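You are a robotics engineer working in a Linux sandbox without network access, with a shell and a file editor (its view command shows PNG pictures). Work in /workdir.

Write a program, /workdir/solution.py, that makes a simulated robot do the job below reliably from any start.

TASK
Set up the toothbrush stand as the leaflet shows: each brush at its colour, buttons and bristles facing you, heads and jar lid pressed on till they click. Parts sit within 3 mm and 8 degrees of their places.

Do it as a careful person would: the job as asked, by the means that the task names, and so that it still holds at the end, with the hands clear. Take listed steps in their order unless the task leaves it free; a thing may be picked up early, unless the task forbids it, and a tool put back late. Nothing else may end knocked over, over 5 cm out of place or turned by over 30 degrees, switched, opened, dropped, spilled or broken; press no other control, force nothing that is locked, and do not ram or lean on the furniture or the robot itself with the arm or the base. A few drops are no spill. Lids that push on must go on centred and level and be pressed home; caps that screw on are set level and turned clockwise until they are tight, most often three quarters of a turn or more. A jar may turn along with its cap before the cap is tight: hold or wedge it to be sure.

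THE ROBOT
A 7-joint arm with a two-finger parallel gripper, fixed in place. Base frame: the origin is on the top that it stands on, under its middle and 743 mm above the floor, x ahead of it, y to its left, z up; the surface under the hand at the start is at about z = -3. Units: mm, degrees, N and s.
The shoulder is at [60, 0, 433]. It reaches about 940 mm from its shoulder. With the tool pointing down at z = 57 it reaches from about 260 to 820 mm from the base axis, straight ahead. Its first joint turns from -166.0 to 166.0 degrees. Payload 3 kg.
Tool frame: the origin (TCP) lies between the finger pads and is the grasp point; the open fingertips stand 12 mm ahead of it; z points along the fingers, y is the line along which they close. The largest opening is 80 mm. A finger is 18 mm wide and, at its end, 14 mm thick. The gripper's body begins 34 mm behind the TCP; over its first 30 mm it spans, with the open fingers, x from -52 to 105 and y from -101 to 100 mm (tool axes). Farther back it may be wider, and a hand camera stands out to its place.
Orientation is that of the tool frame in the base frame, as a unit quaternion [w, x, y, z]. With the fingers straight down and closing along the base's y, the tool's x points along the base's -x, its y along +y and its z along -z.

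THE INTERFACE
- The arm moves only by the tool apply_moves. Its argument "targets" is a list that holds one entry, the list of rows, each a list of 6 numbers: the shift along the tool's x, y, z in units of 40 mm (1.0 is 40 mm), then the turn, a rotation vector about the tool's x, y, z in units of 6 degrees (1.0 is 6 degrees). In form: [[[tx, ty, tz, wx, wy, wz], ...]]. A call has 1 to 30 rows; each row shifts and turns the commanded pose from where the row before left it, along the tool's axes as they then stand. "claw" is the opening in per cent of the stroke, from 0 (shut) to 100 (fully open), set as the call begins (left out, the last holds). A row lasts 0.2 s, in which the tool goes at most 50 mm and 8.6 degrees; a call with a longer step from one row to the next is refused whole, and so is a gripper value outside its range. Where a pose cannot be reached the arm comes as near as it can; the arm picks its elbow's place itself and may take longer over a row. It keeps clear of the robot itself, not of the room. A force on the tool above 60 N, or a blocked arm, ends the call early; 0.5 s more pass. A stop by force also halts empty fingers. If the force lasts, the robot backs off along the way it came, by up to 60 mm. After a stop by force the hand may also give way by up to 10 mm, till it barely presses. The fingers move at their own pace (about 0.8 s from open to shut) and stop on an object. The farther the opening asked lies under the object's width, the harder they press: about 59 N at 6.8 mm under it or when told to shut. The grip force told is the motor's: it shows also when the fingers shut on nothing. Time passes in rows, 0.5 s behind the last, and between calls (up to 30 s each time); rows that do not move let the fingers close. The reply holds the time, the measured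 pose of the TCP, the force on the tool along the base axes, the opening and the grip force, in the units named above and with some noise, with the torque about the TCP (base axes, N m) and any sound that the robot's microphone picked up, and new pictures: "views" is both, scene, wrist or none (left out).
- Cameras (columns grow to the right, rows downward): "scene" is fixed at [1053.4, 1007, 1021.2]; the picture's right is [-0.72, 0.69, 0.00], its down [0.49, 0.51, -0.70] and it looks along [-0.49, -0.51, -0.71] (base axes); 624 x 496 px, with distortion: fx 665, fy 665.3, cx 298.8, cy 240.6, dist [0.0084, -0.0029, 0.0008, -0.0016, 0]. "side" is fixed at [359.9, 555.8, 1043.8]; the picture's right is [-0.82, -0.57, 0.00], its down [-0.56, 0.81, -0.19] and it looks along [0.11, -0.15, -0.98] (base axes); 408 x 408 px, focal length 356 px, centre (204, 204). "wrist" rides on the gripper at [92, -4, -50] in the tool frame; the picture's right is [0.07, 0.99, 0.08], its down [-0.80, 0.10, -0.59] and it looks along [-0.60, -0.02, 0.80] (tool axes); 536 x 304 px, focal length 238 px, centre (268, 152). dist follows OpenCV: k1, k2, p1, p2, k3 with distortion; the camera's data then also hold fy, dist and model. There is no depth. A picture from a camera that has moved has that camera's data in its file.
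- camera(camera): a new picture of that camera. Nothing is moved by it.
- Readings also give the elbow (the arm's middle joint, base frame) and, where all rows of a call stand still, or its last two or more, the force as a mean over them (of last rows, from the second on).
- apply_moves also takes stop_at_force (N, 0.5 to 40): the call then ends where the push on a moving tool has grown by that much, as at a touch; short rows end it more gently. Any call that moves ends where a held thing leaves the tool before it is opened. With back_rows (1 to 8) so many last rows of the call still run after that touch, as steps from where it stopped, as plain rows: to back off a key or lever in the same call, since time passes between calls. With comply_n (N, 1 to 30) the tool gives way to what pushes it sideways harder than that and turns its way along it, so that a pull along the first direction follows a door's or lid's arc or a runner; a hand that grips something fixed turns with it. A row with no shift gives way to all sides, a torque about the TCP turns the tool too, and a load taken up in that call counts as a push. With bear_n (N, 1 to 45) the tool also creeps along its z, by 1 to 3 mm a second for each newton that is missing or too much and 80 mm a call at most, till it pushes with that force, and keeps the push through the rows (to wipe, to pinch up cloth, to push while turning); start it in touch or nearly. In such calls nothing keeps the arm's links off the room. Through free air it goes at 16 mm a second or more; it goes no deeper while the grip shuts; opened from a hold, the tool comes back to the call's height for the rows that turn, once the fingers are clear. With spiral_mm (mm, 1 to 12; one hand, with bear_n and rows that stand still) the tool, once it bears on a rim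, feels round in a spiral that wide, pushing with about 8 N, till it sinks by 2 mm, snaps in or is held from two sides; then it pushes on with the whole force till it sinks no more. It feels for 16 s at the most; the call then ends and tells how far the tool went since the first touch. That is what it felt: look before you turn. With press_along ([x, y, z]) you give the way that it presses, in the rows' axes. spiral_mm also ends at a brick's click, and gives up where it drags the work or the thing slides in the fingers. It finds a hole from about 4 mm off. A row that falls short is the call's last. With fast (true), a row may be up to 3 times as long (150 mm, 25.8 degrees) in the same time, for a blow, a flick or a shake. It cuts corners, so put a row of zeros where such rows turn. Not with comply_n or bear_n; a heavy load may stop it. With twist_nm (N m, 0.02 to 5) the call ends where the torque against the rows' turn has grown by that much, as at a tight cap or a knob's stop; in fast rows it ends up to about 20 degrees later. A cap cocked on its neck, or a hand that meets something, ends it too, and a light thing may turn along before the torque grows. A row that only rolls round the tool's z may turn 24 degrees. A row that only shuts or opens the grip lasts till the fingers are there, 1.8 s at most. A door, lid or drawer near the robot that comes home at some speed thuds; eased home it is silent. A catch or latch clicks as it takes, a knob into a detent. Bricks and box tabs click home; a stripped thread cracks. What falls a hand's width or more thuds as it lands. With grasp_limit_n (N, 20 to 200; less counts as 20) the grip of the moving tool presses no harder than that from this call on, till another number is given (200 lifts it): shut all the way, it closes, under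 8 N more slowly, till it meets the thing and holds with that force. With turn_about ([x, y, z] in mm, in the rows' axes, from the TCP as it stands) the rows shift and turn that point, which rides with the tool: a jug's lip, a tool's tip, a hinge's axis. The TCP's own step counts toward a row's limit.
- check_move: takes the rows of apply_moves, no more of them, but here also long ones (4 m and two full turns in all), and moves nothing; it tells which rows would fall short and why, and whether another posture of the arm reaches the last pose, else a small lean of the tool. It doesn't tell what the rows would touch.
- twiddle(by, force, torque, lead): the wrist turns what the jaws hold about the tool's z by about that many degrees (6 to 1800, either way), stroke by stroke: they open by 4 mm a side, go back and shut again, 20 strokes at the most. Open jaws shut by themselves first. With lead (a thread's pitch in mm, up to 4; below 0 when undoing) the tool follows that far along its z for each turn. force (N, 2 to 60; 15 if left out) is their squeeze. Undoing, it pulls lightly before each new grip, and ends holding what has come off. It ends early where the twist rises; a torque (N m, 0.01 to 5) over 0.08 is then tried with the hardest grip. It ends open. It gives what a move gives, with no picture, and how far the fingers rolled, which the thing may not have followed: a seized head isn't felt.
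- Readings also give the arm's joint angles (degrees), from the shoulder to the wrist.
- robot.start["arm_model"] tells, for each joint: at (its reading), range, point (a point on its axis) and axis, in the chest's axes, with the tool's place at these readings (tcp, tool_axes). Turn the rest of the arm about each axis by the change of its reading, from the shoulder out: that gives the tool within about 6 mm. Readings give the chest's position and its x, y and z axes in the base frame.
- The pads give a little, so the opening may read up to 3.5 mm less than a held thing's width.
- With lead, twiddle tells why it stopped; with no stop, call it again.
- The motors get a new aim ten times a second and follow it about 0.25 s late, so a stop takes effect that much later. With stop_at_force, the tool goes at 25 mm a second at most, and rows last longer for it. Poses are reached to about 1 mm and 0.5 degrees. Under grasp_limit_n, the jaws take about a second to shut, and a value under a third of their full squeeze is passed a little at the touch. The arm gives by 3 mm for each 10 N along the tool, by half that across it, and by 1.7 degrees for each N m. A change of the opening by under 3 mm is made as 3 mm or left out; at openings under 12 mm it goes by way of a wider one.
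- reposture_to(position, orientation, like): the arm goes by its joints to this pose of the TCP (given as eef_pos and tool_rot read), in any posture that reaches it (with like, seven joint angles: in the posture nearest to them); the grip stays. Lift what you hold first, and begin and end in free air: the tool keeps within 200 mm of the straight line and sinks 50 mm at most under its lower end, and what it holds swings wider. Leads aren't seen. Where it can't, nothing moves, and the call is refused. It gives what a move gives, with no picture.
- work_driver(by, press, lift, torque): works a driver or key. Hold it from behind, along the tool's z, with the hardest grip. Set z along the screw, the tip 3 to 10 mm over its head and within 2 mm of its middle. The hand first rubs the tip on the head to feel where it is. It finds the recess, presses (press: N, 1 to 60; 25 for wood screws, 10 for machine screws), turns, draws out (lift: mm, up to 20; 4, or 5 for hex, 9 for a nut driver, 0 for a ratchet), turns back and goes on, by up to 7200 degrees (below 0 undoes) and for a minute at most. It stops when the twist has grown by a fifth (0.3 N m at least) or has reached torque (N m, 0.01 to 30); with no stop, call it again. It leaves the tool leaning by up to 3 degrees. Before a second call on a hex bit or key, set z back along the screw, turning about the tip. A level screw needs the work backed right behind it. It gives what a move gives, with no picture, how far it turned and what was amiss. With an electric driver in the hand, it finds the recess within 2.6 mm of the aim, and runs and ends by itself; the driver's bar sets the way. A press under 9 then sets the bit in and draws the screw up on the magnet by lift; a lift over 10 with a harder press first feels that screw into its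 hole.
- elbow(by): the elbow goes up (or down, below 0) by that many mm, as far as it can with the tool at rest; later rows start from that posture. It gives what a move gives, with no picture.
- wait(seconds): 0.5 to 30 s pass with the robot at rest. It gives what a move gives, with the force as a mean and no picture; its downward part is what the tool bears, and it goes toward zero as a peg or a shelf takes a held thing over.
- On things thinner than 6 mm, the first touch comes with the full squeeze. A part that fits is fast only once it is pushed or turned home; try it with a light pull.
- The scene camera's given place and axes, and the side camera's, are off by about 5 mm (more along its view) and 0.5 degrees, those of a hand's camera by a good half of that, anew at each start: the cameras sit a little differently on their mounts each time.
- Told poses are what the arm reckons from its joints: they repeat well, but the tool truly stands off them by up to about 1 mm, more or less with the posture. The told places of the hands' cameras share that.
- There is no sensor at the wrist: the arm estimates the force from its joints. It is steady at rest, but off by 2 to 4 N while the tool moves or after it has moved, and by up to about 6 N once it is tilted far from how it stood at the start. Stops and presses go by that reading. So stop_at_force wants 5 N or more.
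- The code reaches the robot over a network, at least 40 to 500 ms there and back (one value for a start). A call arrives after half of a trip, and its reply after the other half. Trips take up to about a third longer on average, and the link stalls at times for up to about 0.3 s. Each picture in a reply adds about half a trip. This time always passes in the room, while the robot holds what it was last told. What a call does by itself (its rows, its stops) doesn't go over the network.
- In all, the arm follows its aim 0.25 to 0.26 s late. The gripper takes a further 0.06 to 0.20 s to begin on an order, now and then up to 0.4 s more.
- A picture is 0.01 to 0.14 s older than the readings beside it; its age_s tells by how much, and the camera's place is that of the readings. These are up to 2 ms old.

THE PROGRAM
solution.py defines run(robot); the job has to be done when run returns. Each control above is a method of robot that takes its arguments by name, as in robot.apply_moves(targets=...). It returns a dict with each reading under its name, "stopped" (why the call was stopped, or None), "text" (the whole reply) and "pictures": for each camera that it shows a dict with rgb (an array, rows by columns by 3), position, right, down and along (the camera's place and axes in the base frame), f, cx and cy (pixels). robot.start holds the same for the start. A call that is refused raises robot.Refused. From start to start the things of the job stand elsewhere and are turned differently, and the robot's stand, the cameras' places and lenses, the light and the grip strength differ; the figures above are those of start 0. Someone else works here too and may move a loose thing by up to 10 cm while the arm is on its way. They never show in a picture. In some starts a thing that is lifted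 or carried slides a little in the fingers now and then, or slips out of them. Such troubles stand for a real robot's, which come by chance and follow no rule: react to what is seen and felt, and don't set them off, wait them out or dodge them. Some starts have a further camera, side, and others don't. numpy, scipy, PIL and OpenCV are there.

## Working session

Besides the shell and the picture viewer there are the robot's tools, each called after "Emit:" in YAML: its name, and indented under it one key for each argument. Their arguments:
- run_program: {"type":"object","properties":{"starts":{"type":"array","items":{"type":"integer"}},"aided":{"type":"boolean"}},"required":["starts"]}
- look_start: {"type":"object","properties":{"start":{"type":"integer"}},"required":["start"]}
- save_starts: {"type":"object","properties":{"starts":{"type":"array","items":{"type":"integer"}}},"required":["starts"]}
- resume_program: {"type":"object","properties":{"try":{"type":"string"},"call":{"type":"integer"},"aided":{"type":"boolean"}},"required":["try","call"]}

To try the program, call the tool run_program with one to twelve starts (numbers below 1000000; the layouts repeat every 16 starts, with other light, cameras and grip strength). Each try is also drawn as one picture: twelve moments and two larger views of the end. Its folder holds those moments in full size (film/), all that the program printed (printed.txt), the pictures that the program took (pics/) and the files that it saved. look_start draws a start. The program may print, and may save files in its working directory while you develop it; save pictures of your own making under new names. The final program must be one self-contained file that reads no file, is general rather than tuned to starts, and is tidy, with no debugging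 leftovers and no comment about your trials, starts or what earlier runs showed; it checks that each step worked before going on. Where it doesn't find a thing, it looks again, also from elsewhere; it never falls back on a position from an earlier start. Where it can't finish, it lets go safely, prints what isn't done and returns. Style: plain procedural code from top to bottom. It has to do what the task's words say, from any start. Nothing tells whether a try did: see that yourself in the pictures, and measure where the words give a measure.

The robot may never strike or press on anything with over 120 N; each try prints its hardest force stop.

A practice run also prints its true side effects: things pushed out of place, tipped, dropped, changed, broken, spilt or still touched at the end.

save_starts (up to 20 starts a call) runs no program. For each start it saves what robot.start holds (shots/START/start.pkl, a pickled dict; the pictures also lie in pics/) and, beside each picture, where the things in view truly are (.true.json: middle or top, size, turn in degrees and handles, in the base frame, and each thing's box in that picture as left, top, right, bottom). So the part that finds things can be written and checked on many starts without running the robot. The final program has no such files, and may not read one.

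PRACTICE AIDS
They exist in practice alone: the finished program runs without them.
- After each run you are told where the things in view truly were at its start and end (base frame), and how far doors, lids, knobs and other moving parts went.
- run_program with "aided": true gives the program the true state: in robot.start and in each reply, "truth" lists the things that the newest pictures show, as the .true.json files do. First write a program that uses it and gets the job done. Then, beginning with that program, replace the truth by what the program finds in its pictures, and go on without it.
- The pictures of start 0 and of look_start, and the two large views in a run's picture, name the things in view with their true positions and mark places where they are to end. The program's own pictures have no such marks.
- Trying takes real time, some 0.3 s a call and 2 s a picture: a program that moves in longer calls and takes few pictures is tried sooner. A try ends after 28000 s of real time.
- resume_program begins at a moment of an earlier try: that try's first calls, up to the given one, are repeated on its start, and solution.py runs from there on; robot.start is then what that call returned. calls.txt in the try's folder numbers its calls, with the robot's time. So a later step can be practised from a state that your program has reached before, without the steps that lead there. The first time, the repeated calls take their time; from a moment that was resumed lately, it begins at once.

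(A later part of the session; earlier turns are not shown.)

Emit:
run_program:
  starts: [100,101,102,103,104,105]
  aided: false

```text
start 100: the program ran to its end; ended at 807 s after 325 calls; force stops 0; side effects: none; picture: runs/032_start100/film.png
truly, at the start (base frame, mm): toothbrush stand middle [329.0, 354.0, 13.0], turned 134.0 degrees; white brush rail middle [265.0, 626.0, 12.0], turned 61.0 degrees; red toothbrush handle middle [591.0, 89.0, 70.0], turned 124.0 degrees; red toothbrush head middle [686.0, 101.0, 39.0], turned 162.0 degrees; yellow toothbrush handle middle [558.0, 132.0, 70.0], turned 21.0 degrees; yellow toothbrush head middle [619.0, 163.0, 39.0], turned 125.0 degrees; green toothbrush handle middle [624.0, 45.0, 70.0], turned 29.0 degrees; green toothbrush head middle [627.0, 113.0, 39.0], turned 131.0 degrees; blue toothbrush handle middle [525.0, 176.0, 70.0], turned -177.0 degrees; blue toothbrush head middle [589.0, 209.0, 39.0], turned 120.0 degrees; teal rinsing cup middle [109.0, 639.0, 39.0], turned 73.0 degrees; pink toothpaste tube middle [193.0, 604.0, 57.0], turned -146.0 degrees; orange sand timer middle [144.0, 705.0, 38.0], turned -34.0 degrees; white floss pick jar middle [221.0, 701.0, 24.0], turned 173.0 degrees; bamboo jar lid middle [177.0, 752.0, 12.0], turned 141.0 degrees; toothbrush board middle [597.0, 128.0, 4.0], turned 127.0 degrees
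truly, at the end (base frame, mm): toothbrush stand middle [330.0, 355.0, 13.0], turned 135.0 degrees; white brush rail middle [305.0, 331.0, 18.0], turned 135.0 degrees; red toothbrush handle middle [362.0, 270.0, 78.0], turned 135.0 degrees; red toothbrush head middle [364.0, 271.0, 164.0], turned 135.0 degrees; yellow toothbrush handle middle [322.0, 309.0, 78.0], turned 133.0 degrees; yellow toothbrush head middle [324.0, 310.0, 164.0], turned 134.0 degrees; green toothbrush handle middle [284.0, 349.0, 78.0], turned 134.0 degrees; green toothbrush head middle [285.0, 351.0, 164.0], turned 134.0 degrees; blue toothbrush handle middle [244.0, 389.0, 78.0], turned 135.0 degrees; blue toothbrush head middle [245.0, 391.0, 164.0], turned 134.0 degrees; teal rinsing cup middle [414.0, 313.0, 46.0], turned 48.0 degrees; pink toothpaste tube middle [368.0, 360.0, 63.0], turned -45.0 degrees; orange sand timer middle [331.0, 398.0, 45.0], turned 13.0 degrees; white floss pick jar middle [289.0, 441.0, 30.0], turned -153.0 degrees; bamboo jar lid middle [289.0, 441.0, 52.0], turned -14.0 degrees; brush stand leaflet middle [140.0, 194.0, 126.0], turned 129.0 degrees
The stand is set up.

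start 101: the program ran to its end; ended at 774 s after 354 calls; force stops 0; side effects: none; picture: runs/032_start101/film.png
truly, at the start (base frame, mm): toothbrush stand middle [361.0, 321.0, 12.0], turned 152.0 degrees; white brush rail middle [153.0, 548.0, 11.0], turned 26.0 degrees; red toothbrush handle middle [645.0, 94.0, 72.0], turned -78.0 degrees; red toothbrush head middle [667.0, 161.0, 39.0], turned -179.0 degrees; yellow toothbrush handle middle [502.0, 182.0, 72.0], turned 177.0 degrees; yellow toothbrush head middle [618.0, 183.0, 39.0], turned 156.0 degrees; green toothbrush handle middle [597.0, 123.0, 72.0], turned -32.0 degrees; green toothbrush head middle [590.0, 230.0, 39.0], turned 149.0 degrees; blue toothbrush handle middle [550.0, 153.0, 72.0], turned -116.0 degrees; blue toothbrush head middle [529.0, 228.0, 39.0], turned 136.0 degrees; teal rinsing cup middle [60.0, 646.0, 39.0], turned -109.0 degrees; pink toothpaste tube middle [90.0, 579.0, 57.0], turned 154.0 degrees; orange sand timer middle [120.0, 696.0, 38.0], turned -168.0 degrees; white floss pick jar middle [139.0, 617.0, 23.0], turned 111.0 degrees; bamboo jar lid middle [158.0, 735.0, 11.0], turned -165.0 degrees; toothbrush board middle [589.0, 162.0, 4.0], turned 148.0 degrees
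truly, at the end (base frame, mm): toothbrush stand middle [361.0, 321.0, 12.0], turned 152.0 degrees; white brush rail middle [345.0, 289.0, 18.0], turned 152.0 degrees; red toothbrush handle middle [420.0, 245.0, 79.0], turned 151.0 degrees; red toothbrush head middle [421.0, 247.0, 168.0], turned 152.0 degrees; yellow toothbrush handle middle [368.0, 273.0, 79.0], turned 151.0 degrees; yellow toothbrush head middle [369.0, 275.0, 168.0], turned 152.0 degrees; green toothbrush handle middle [318.0, 301.0, 79.0], turned 151.0 degrees; green toothbrush head middle [319.0, 303.0, 168.0], turned 153.0 degrees; blue toothbrush handle middle [267.0, 326.0, 79.0], turned 151.0 degrees; blue toothbrush head middle [268.0, 328.0, 168.0], turned 152.0 degrees; teal rinsing cup middle [458.0, 307.0, 47.0], turned 103.0 degrees; pink toothpaste tube middle [397.0, 338.0, 64.0], turned 152.0 degrees; orange sand timer middle [349.0, 364.0, 45.0], turned -52.0 degrees; white floss pick jar middle [295.0, 393.0, 31.0], turned -157.0 degrees; bamboo jar lid middle [295.0, 393.0, 53.0], turned 7.0 degrees; brush stand leaflet middle [135.0, 227.0, 126.0], turned 134.0 degrees
The stand is set up.

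start 102: the program ran to its end; ended at 1389 s after 424 calls; force stops 0; side effects: none; picture: runs/032_start102/film.png
truly, at the start (base frame, mm): toothbrush stand middle [443.0, 336.0, 14.0], turned -175.0 degrees; white brush rail middle [177.0, 350.0, 13.0], turned 104.0 degrees; red toothbrush handle middle [630.0, 213.0, 75.0], turned -143.0 degrees; red toothbrush head middle [821.0, 209.0, 42.0], turned 148.0 degrees; yellow toothbrush handle middle [735.0, 170.0, 75.0], turned -22.0 degrees; yellow toothbrush head middle [654.0, 257.0, 42.0], turned -170.0 degrees; green toothbrush handle middle [788.0, 148.0, 75.0], turned -180.0 degrees; green toothbrush head middle [784.0, 228.0, 42.0], turned 162.0 degrees; blue toothbrush handle middle [683.0, 192.0, 75.0], turned 48.0 degrees; blue toothbrush head middle [686.0, 250.0, 42.0], turned 171.0 degrees; teal rinsing cup middle [47.0, 261.0, 42.0], turned -77.0 degrees; pink toothpaste tube middle [143.0, 271.0, 60.0], turned 96.0 degrees; orange sand timer middle [21.0, 311.0, 41.0], turned -47.0 degrees; white floss pick jar middle [76.0, 365.0, 26.0], turned 146.0 degrees; bamboo jar lid middle [32.0, 413.0, 13.0], turned -4.0 degrees; rinsing things board middle [114.0, 335.0, 0.0], turned -165.0 degrees
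truly, at the end (base frame, mm): toothbrush stand middle [443.0, 336.0, 14.0], turned -175.0 degrees; white brush rail middle [447.0, 300.0, 20.0], turned -175.0 degrees; red toothbrush handle middle [535.0, 305.0, 83.0], turned -179.0 degrees; red toothbrush head middle [536.0, 307.0, 173.0], turned -176.0 degrees; yellow toothbrush handle middle [477.0, 300.0, 83.0], turned -176.0 degrees; yellow toothbrush head middle [417.0, 342.0, 19.0], turned -71.0 degrees; green toothbrush handle middle [418.0, 295.0, 83.0], turned -176.0 degrees; green toothbrush head middle [418.0, 297.0, 173.0], turned -176.0 degrees; blue toothbrush handle middle [358.0, 289.0, 83.0], turned -176.0 degrees; blue toothbrush head middle [358.0, 291.0, 173.0], turned -176.0 degrees; teal rinsing cup middle [47.0, 261.0, 42.0], turned -77.0 degrees; pink toothpaste tube middle [143.0, 271.0, 60.0], turned 96.0 degrees; orange sand timer middle [21.0, 311.0, 41.0], turned -47.0 degrees; white floss pick jar middle [76.0, 365.0, 26.0], turned 146.0 degrees; bamboo jar lid middle [32.0, 413.0, 13.0], turned -4.0 degrees; rinsing things board middle [114.0, 335.0, 0.0], turned -165.0 degrees
Setback: the yellow head did not click
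Setback: there is no room to grip the yellow head
Setback: there is no room to grip the yellow head
Setback: there is no room to grip the yellow head
Setback: there is no room to grip the yellow head
Setback: there is no room to grip the yellow head
Setback: there is no room to grip the yellow head
Setback: there is no room to grip the yellow head
Setback: there is no room to grip the yellow head
Setback: there is no room to grip the yellow head
Setback: there is no room to grip the yellow head
Not fitted: yellow head, cup, tube, timer, jar, lid

start 103: the program ran to its end; ended at 745 s after 337 calls; force stops 0; side effects: none; picture: runs/032_start103/film.png
truly, at the start (base frame, mm): toothbrush stand middle [466.0, 294.0, 17.0], turned 121.0 degrees; white brush rail middle [267.0, 476.0, 16.0], turned 35.0 degrees; red toothbrush handle middle [568.0, 117.0, 75.0], turned -47.0 degrees; red toothbrush head middle [648.0, 106.0, 43.0], turned 94.0 degrees; yellow toothbrush handle middle [601.0, 75.0, 75.0], turned -69.0 degrees; yellow toothbrush head middle [734.0, 40.0, 43.0], turned 120.0 degrees; green toothbrush handle middle [668.0, -10.0, 75.0], turned 116.0 degrees; green toothbrush head middle [610.0, 152.0, 43.0], turned 123.0 degrees; blue toothbrush handle middle [635.0, 32.0, 75.0], turned -101.0 degrees; blue toothbrush head middle [689.0, 105.0, 43.0], turned 124.0 degrees; teal rinsing cup middle [167.0, 587.0, 43.0], turned -117.0 degrees; pink toothpaste tube middle [201.0, 525.0, 61.0], turned -113.0 degrees; orange sand timer middle [242.0, 629.0, 42.0], turned -166.0 degrees; white floss pick jar middle [250.0, 560.0, 28.0], turned -74.0 degrees; bamboo jar lid middle [289.0, 653.0, 16.0], turned -175.0 degrees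; rinsing things board middle [244.0, 541.0, 4.0], turned 120.0 degrees
truly, at the end (base frame, mm): toothbrush stand middle [466.0, 295.0, 17.0], turned 121.0 degrees; white brush rail middle [437.0, 277.0, 23.0], turned 121.0 degrees; red toothbrush handle middle [477.0, 204.0, 82.0], turned 120.0 degrees; red toothbrush head middle [479.0, 205.0, 167.0], turned 121.0 degrees; yellow toothbrush handle middle [449.0, 251.0, 82.0], turned 120.0 degrees; yellow toothbrush head middle [451.0, 252.0, 167.0], turned 121.0 degrees; green toothbrush handle middle [421.0, 301.0, 82.0], turned 120.0 degrees; green toothbrush head middle [422.0, 302.0, 167.0], turned 120.0 degrees; blue toothbrush handle middle [392.0, 349.0, 82.0], turned 122.0 degrees; blue toothbrush head middle [394.0, 350.0, 167.0], turned 121.0 degrees; teal rinsing cup middle [538.0, 235.0, 50.0], turned 143.0 degrees; pink toothpaste tube middle [504.0, 290.0, 68.0], turned -60.0 degrees; orange sand timer middle [478.0, 336.0, 49.0], turned -150.0 degrees; white floss pick jar middle [447.0, 387.0, 35.0], turned -3.0 degrees; bamboo jar lid middle [447.0, 387.0, 57.0], turned -164.0 degrees; brush stand leaflet middle [319.0, 66.0, 132.0], turned 127.0 degrees
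The stand is set up.

start 104: the program ran to its end; ended at 789 s after 351 calls; force stops 0; side effects: none; picture: runs/032_start104/film.png
truly, at the start (base frame, mm): toothbrush stand middle [389.0, 370.0, 11.0], turned 145.0 degrees; white brush rail middle [260.0, 576.0, 10.0], turned 49.0 degrees; red toothbrush handle middle [525.0, 182.0, 71.0], turned 120.0 degrees; red toothbrush head middle [659.0, 129.0, 38.0], turned 135.0 degrees; yellow toothbrush handle middle [633.0, 53.0, 71.0], turned 156.0 degrees; yellow toothbrush head middle [701.0, 114.0, 38.0], turned 152.0 degrees; green toothbrush handle middle [597.0, 96.0, 71.0], turned -54.0 degrees; green toothbrush head middle [613.0, 213.0, 38.0], turned 141.0 degrees; blue toothbrush handle middle [561.0, 139.0, 71.0], turned -130.0 degrees; blue toothbrush head middle [579.0, 215.0, 38.0], turned 80.0 degrees; teal rinsing cup middle [120.0, 631.0, 39.0], turned 130.0 degrees; pink toothpaste tube middle [189.0, 581.0, 56.0], turned -2.0 degrees; orange sand timer middle [141.0, 688.0, 37.0], turned 64.0 degrees; white floss pick jar middle [218.0, 657.0, 23.0], turned 54.0 degrees; bamboo jar lid middle [233.0, 728.0, 10.0], turned 27.0 degrees; toothbrush board middle [601.0, 136.0, 3.0], turned 130.0 degrees
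truly, at the end (base frame, mm): toothbrush stand middle [389.0, 371.0, 11.0], turned 145.0 degrees; white brush rail middle [369.0, 342.0, 17.0], turned 145.0 degrees; red toothbrush handle middle [438.0, 290.0, 78.0], turned 144.0 degrees; red toothbrush head middle [440.0, 292.0, 167.0], turned 145.0 degrees; yellow toothbrush handle middle [392.0, 322.0, 78.0], turned 145.0 degrees; yellow toothbrush head middle [393.0, 324.0, 167.0], turned 145.0 degrees; green toothbrush handle middle [343.0, 357.0, 78.0], turned 146.0 degrees; green toothbrush head middle [345.0, 359.0, 167.0], turned 143.0 degrees; blue toothbrush handle middle [297.0, 389.0, 78.0], turned 147.0 degrees; blue toothbrush head middle [298.0, 390.0, 167.0], turned 146.0 degrees; teal rinsing cup middle [483.0, 345.0, 46.0], turned 86.0 degrees; pink toothpaste tube middle [426.0, 383.0, 63.0], turned -34.0 degrees; orange sand timer middle [382.0, 415.0, 44.0], turned 129.0 degrees; white floss pick jar middle [332.0, 449.0, 30.0], turned 121.0 degrees; bamboo jar lid middle [332.0, 449.0, 52.0], turned 177.0 degrees; brush stand leaflet middle [157.0, 258.0, 125.0], turned 135.0 degrees
The stand is set up.

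start 105: the program ran to its end; ended at 747 s after 339 calls; force stops 0; side effects: none; picture: runs/032_start105/film.png
truly, at the start (base frame, mm): toothbrush stand middle [462.0, 244.0, 11.0], turned 152.0 degrees; white brush rail middle [232.0, 410.0, 9.0], turned 44.0 degrees; red toothbrush handle middle [690.0, 91.0, 72.0], turned 34.0 degrees; red toothbrush head middle [814.0, 110.0, 39.0], turned 118.0 degrees; yellow toothbrush handle middle [800.0, 60.0, 72.0], turned 159.0 degrees; yellow toothbrush head middle [727.0, 162.0, 39.0], turned 166.0 degrees; green toothbrush handle middle [745.0, 76.0, 72.0], turned -32.0 degrees; green toothbrush head middle [655.0, 194.0, 39.0], turned -164.0 degrees; blue toothbrush handle middle [635.0, 107.0, 72.0], turned -140.0 degrees; blue toothbrush head middle [778.0, 155.0, 39.0], turned 155.0 degrees; teal rinsing cup middle [92.0, 469.0, 39.0], turned 144.0 degrees; pink toothpaste tube middle [140.0, 423.0, 57.0], turned -31.0 degrees; orange sand timer middle [140.0, 513.0, 37.0], turned 43.0 degrees; white floss pick jar middle [184.0, 469.0, 22.0], turned 149.0 degrees; bamboo jar lid middle [214.0, 553.0, 9.0], turned 27.0 degrees; brush stand leaflet middle [403.0, -20.0, 124.0], turned 146.0 degrees
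truly, at the end (base frame, mm): toothbrush stand middle [462.0, 245.0, 11.0], turned 152.0 degrees; white brush rail middle [445.0, 212.0, 17.0], turned 152.0 degrees; red toothbrush handle middle [521.0, 168.0, 80.0], turned 152.0 degrees; red toothbrush head middle [522.0, 170.0, 170.0], turned 155.0 degrees; yellow toothbrush handle middle [469.0, 196.0, 80.0], turned 152.0 degrees; yellow toothbrush head middle [470.0, 198.0, 170.0], turned 152.0 degrees; green toothbrush handle middle [418.0, 224.0, 80.0], turned 154.0 degrees; green toothbrush head middle [419.0, 226.0, 170.0], turned 152.0 degrees; blue toothbrush handle middle [365.0, 252.0, 80.0], turned 152.0 degrees; blue toothbrush head middle [366.0, 254.0, 170.0], turned 151.0 degrees; teal rinsing cup middle [560.0, 228.0, 46.0], turned 67.0 degrees; pink toothpaste tube middle [498.0, 261.0, 65.0], turned -29.0 degrees; orange sand timer middle [450.0, 289.0, 45.0], turned 137.0 degrees; white floss pick jar middle [395.0, 317.0, 30.0], turned -143.0 degrees; bamboo jar lid middle [395.0, 317.0, 53.0], turned 3.0 degrees; brush stand leaflet middle [403.0, -20.0, 124.0], turned 146.0 degrees
The stand is set up.
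```

```bash
cd /workdir && ls runs/032_start102 runs/032_start102/pics | head -150; cat dev/hook.py; cat sh.sh; sed -n 1,5p runs/032_start102/calls.txt
```

```text
runs/032_start102:
calls.txt
film
film.png
pics
printed.txt
solution.py

runs/032_start102/pics:
000_scene.json
000_scene.png
000_side.json
000_side.png
000_wrist.json
000_wrist.png
002_wrist.json
002_wrist.png
005_wrist.json
005_wrist.png
007_wrist.json
007_wrist.png
010_wrist.json
010_wrist.png
013_wrist.json
013_wrist.png
014_scene.json
014_scene.png
017_wrist.json
017_wrist.png
019_wrist.json
019_wrist.png
023_wrist.json
023_wrist.png
027_wrist.json
027_wrist.png
030_wrist.json
030_wrist.png
032_wrist.json
032_wrist.png
035_wrist.json
035_wrist.png
039_wrist.json
039_wrist.png
043_wrist.json
043_wrist.png
046_wrist.json
046_wrist.png
054_wrist.json
054_wrist.png
063_wrist.json
063_wrist.png
067_wrist.json
067_wrist.png
072_wrist.json
072_wrist.png
081_wrist.json
081_wrist.png
091_wrist.json
091_wrist.png
095_wrist.json
095_wrist.png
097_wrist.json
097_wrist.png
100_wrist.json
100_wrist.png
102_wrist.json
102_wrist.png
112_wrist.json
112_wrist.png
124_wrist.json
124_wrist.png
126_wrist.json
126_wrist.png
128_wrist.json
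128_wrist.png
136_wrist.json
136_wrist.png
149_wrist.json
149_wrist.png
152_wrist.json
152_wrist.png
156_wrist.json
156_wrist.png
163_wrist.json
163_wrist.png
173_wrist.json
173_wrist.png
178_wrist.json
178_wrist.png
182_wrist.json
182_wrist.png
190_wrist.json
190_wrist.png
221_wrist.json
221_wrist.png
224_wrist.json
224_wrist.png
226_wrist.json
226_wrist.png
229_wrist.json
229_wrist.png
232_wrist.json
232_wrist.png
234_wrist.json
234_wrist.png
241_wrist.json
241_wrist.png
251_wrist.json
251_wrist.png
253_wrist.json
253_wrist.png
255_wrist.json
255_wrist.png
258_wrist.json
258_wrist.png
263_wrist.json
263_wrist.png
265_wrist.json
265_wrist.png
267_wrist.json
267_wrist.png
269_wrist.json
269_wrist.png
271_wrist.json
271_wrist.png
279_wrist.json
279_wrist.png
288_wrist.json
288_wrist.png
290_wrist.json
290_wrist.png
295_wrist.json
295_wrist.png
297_wrist.json
297_wrist.png
299_wrist.json
299_wrist.png
302_wrist.json
302_wrist.png
305_wrist.json
305_wrist.png
313_wrist.json
313_wrist.png
324_wrist.json
324_wrist.png
326_wrist.json
326_wrist.png
328_wrist.json
328_wrist.png
336_wrist.json


# ================= dev hook
import pickle as _pk, time as _tm, traceback as _tb, copy as _cp
np.set_printoptions(precision=2,suppress=True,linewidth=220)
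_L=[]; _V=[]; _T={}; _J=[None]; _N=[0]; _D=[0]; _S=[]; _TX=[]
_TN={'rail':'white brush rail','cup':'teal rinsing cup','tube':'pink toothpaste tube','timer':'orange sand timer','jar':'white floss pick jar','lid':'bamboo jar lid','stand':'toothbrush stand'}
for _c in BRUSH_COLOURS:
    for _k in ('handle','head'): _TN[f'{_c} {_k}']=f'{_c} toothbrush {_k}'
def _f(a):
    if isinstance(a,dict): return a.get('name') or ('v%s'%a.get('n') if 'rgb' in a else 'job')
    if isinstance(a,np.ndarray) and a.shape==(4,4):
        if a[2,2]<-0.3: sw,sd=swing_and_side(a); return 'T[%.1f %.1f %.1f s%.1f l%.1f]'%(*a[:3,3],sd,np.degrees(np.linalg.norm(sw)))
        return 'P[%.1f %.1f %.1f y%.1f t%.1f]'%(*a[:3,3],yaw_of(a),tilt_of(a))
    if isinstance(a,(list,tuple)): return '('+' '.join(_f(x) for x in a[:7])+')'
    if isinstance(a,(float,np.floating)): return '%.2f'%a
    return str(a)[:60]
def _log(s): _L.append('%4d %s%s'%(_N[0],'  '*_D[0],s))
def _tr(n):
    t=_T.get(_TN.get(n)); return '' if not t else ' TRUE[%g %g %g y%g t%g]'%(*t['centre'][:2],t['foot_top_z'][0],t['yaw'],t.get('tilt',0))
def _state(job):
    s={k:_cp.deepcopy(v) for k,v in job.items() if k not in ('robot','things','hand','held','reply','parts','views','floor','inland','spots')}
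    s.update({k:job[k] for k in ('floor','inland','spots') if k in job}); s['reply']={k:v for k,v in job['reply'].items() if k not in('pictures','truth')}; _J[0]=job
    s['held']=job['held'] and job['held']['name']
    s['things']={n:{k:_cp.deepcopy(v) for k,v in t.items() if k not in (('cloud','samples','views') if n=='leaflet' else ('cloud','samples','shape','low','high','middle','views'))} for n,t in job['things'].items()}
    return s
def _wrap(name,quiet=False):
    fn=globals().get(name)
    if fn is None: return
    def w(*a,**k):
        _log(name+' '+' '.join(_f(x) for x in a[1:])+(' '+_f(a[1]['pose']) if len(a)>1 and isinstance(a[1],dict) and 'name' in a[1] else '')); at=len(_L); _D[0]+=1; t=_tm.process_time()
        if name in('pick_up','put_in','make_move','plan','take_stock','put_down'): _S.append((name,_f(a[1]) if len(a)>1 else '',_N[0],_state(a[0])))
        try: r=fn(*a,**k)
        except Exception as e: _log('!! '+repr(e)); raise
        finally: _D[0]-=1
        tail=' -> '+_f(r)+(' '+_f(a[1]['pose'])+_tr(a[1]['name']) if len(a)>1 and isinstance(a[1],dict) and 'name' in a[1] and not quiet else '')+(' %.0fs'%(_tm.process_time()-t) if _tm.process_time()-t>2 else '')
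        if at==len(_L): _L[-1]+=tail
        else: _log('/'+name+tail)
        return r
    globals()[name]=w
class _R:
    def __init__(s,r): s._r=r; s.start=r.start; s.Refused=r.Refused
    def __getattr__(s,n):
        def call(**k):
            r=getattr(s._r,n)(**k); _N[0]+=1
            for t in r.get('truth') or []: _T[t['name']]=t
            snd=[l for l in r['text'].split('\n') if any(x in l for x in ('sound','click','snap','thud','heard','spiral','felt','sank'))]
            _log('. %s n%d %s p%s F%s gap%.1f g%.0f %s %s'%(n[:5],len(k.get('targets',[[]])[0]),' '.join(f'{a}={_f(b)}' for a,b in k.items() if a!='targets'),np.array(r['eef_pos']),np.array(r['ft_force']),r['finger_gap'],r['grip_force'],(r['stopped'] or '')[:46],' '.join(snd))+(' q%s'%np.round(r['joint angles']).astype(int) if 'views' in k else ''))
            if r['stopped'] and 'as much as' not in r['stopped']: _TX.append(r['text'])
            return r
        return call
_snap=snap
def snap(job,*a,**k):
    v=_snap(job,*a,**k); v['n']=len(_V); _V.append((v,_state(job),dict(_T),_N[0])); _L[-1]+=' =v%d'%v['n']; return v
for _n in 'survey_stand survey next_part find_again plan size_up pick_up put_in fit_button put_down sweep sweep_move take_stock check_fit push_on_top aside_move back_off measure_grip lower lower_by_sight'.split(): _wrap(_n)
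_best_fit=best_fit
def best_fit(job,thing,pose,views,*a,**k):
    r=_best_fit(job,thing,pose,views,*a,**k)
    if len(views)<3: _log('fit %s %s %s -> %s %.2f%s'%(thing['name'],_f(views),_f(pose),_f(r[0]),r[1],_tr(thing['name'])))
    return r
_search=search
def search(job,part,views,*a,**k):
    r=_search(job,part,views,*a,**k); _log('search %s %d views %s -> %s%s'%(part['name'],len(views),_f(a[1:]),_f(r),_tr(part['name']))); return r
_measure_again=measure_again
def measure_again(job,part,views):
    r=_measure_again(job,part,views)
    if len(views)>2 or r[0]<.6: _log('again %s %s -> %s%s'%(part['name'],_f(views),_f(r),_tr(part['name'])))
    return r
def _judge():
    job=_J[0]; t=_T.get(_TN['stand'])
    if not t or not job or not job['holes']: return
    def tp(n): t=_T[_TN[n]]; return frame((*t['centre'][:2],t['foot_top_z'][0]),t['yaw'])
    for n in _TN: job['things'][n]['pose']=tp(n)
    bad=[]; w=np.zeros(4)
    for p in job['parts']:
        m=inverse(seat_of(job,p))@p['pose']
        e=np.array([np.hypot(m[0,3],m[1,3]+2.2*(p['kind']=='head')),abs(m[2,3]),min(abs(wrap(yaw_of(m)-x)) for x in free_turns(p))*(len(free_turns(p))<3),_T[_TN[p['name']]].get('tilt',0)]); w=np.maximum(w,e)
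        if (e>(2.5,1.6,5,3)).any(): bad.append('%s %s'%(p['name'],e.round(1)))
    print('WORST xy,z,yaw,tilt',w.round(1),*bad)
_run=run
def run(robot):
    for t in robot.start.get('truth') or []: _T[t['name']]=t
    try: _run(_R(robot))
    except Exception: print(_tb.format_exc()[-200:]); _log(_tb.format_exc())
    open('texts.txt','w').write('\n\n'.join(_TX))
    open('log.txt','w').write('\n'.join(_L)+'\n')
    _pk.dump(dict(start=robot.start,states=_S,views=[({k:v[k] for k in ('rgb','told','on_hand','pose','tool','gap','focal','centre','n')},s,t,n) for v,s,t,n in _V]),open('rec.pkl','wb'))
    _judge()
    print('calls',_N[0],'pics',len(_V),'cpu',round(_tm.process_time()))
#!/bin/sh
# sh.sh run fromcall tocall [grep] [width]
awk -v a=$2 -v b=$3 '$1>=a&&$1<=b' /workdir/runs/$1/log.txt | sed 's/ apply / /; s/stop_at_force/saf/; s/grasp_limit_n/gl/; s/views=wrist/pic/; s/press_along=([^)]*)//; s/: the force on the tool.*//; s/  */ /g; s/ P\[[^]]*\] TRUE/ TRUE/; s/claw=100.00//' | grep -E "${4:-.}" | cut -c1-${5:-160}
1 3.7 s apply_moves
2 4.5 s apply_moves
3 8.0 s apply_moves
4 8.8 s apply_moves
5 12.3 s apply_moves
```

View /workdir/runs/032_start102/film.png

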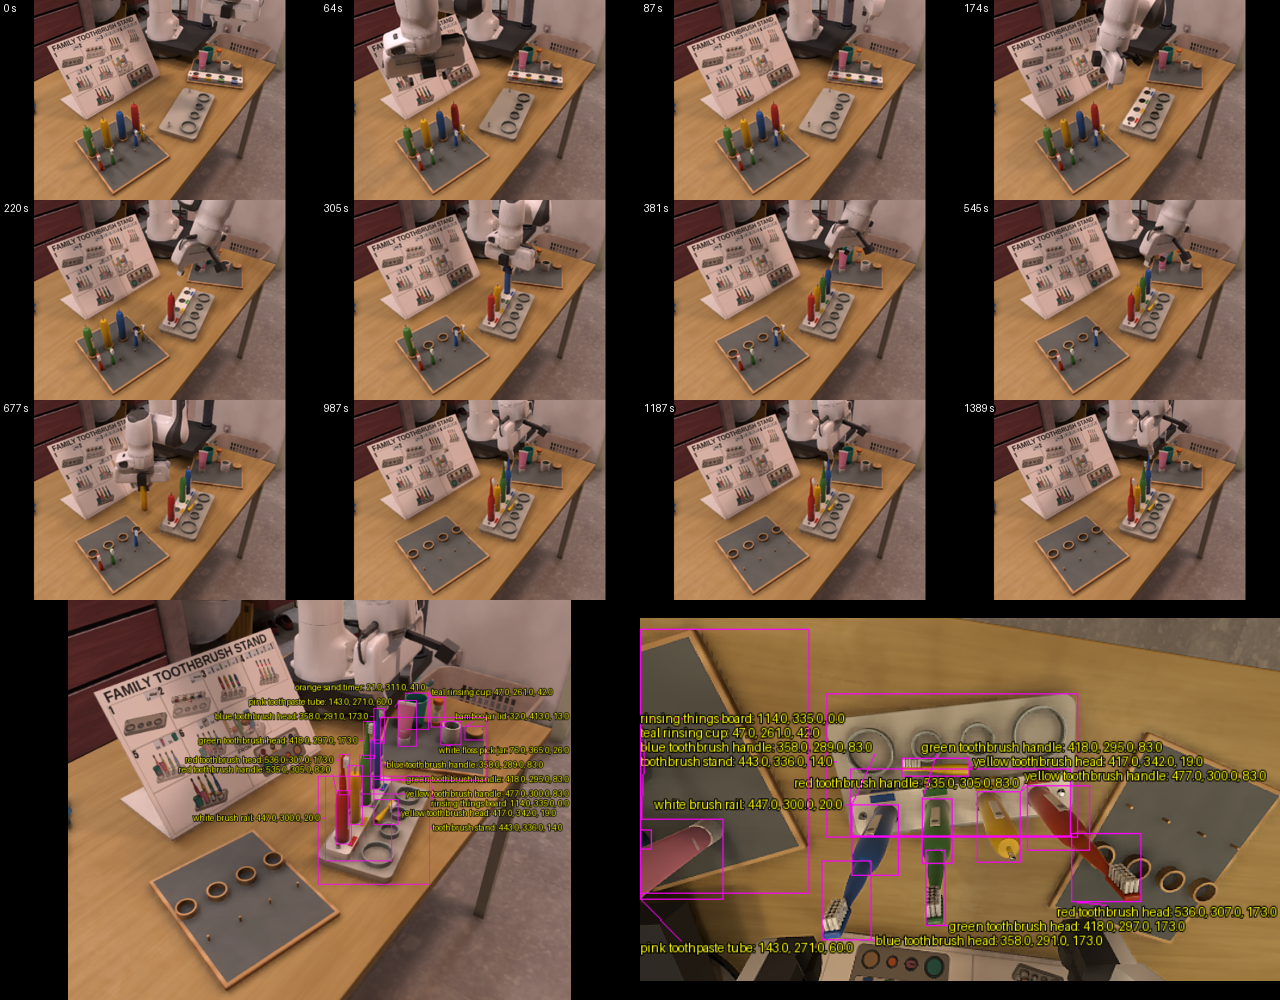

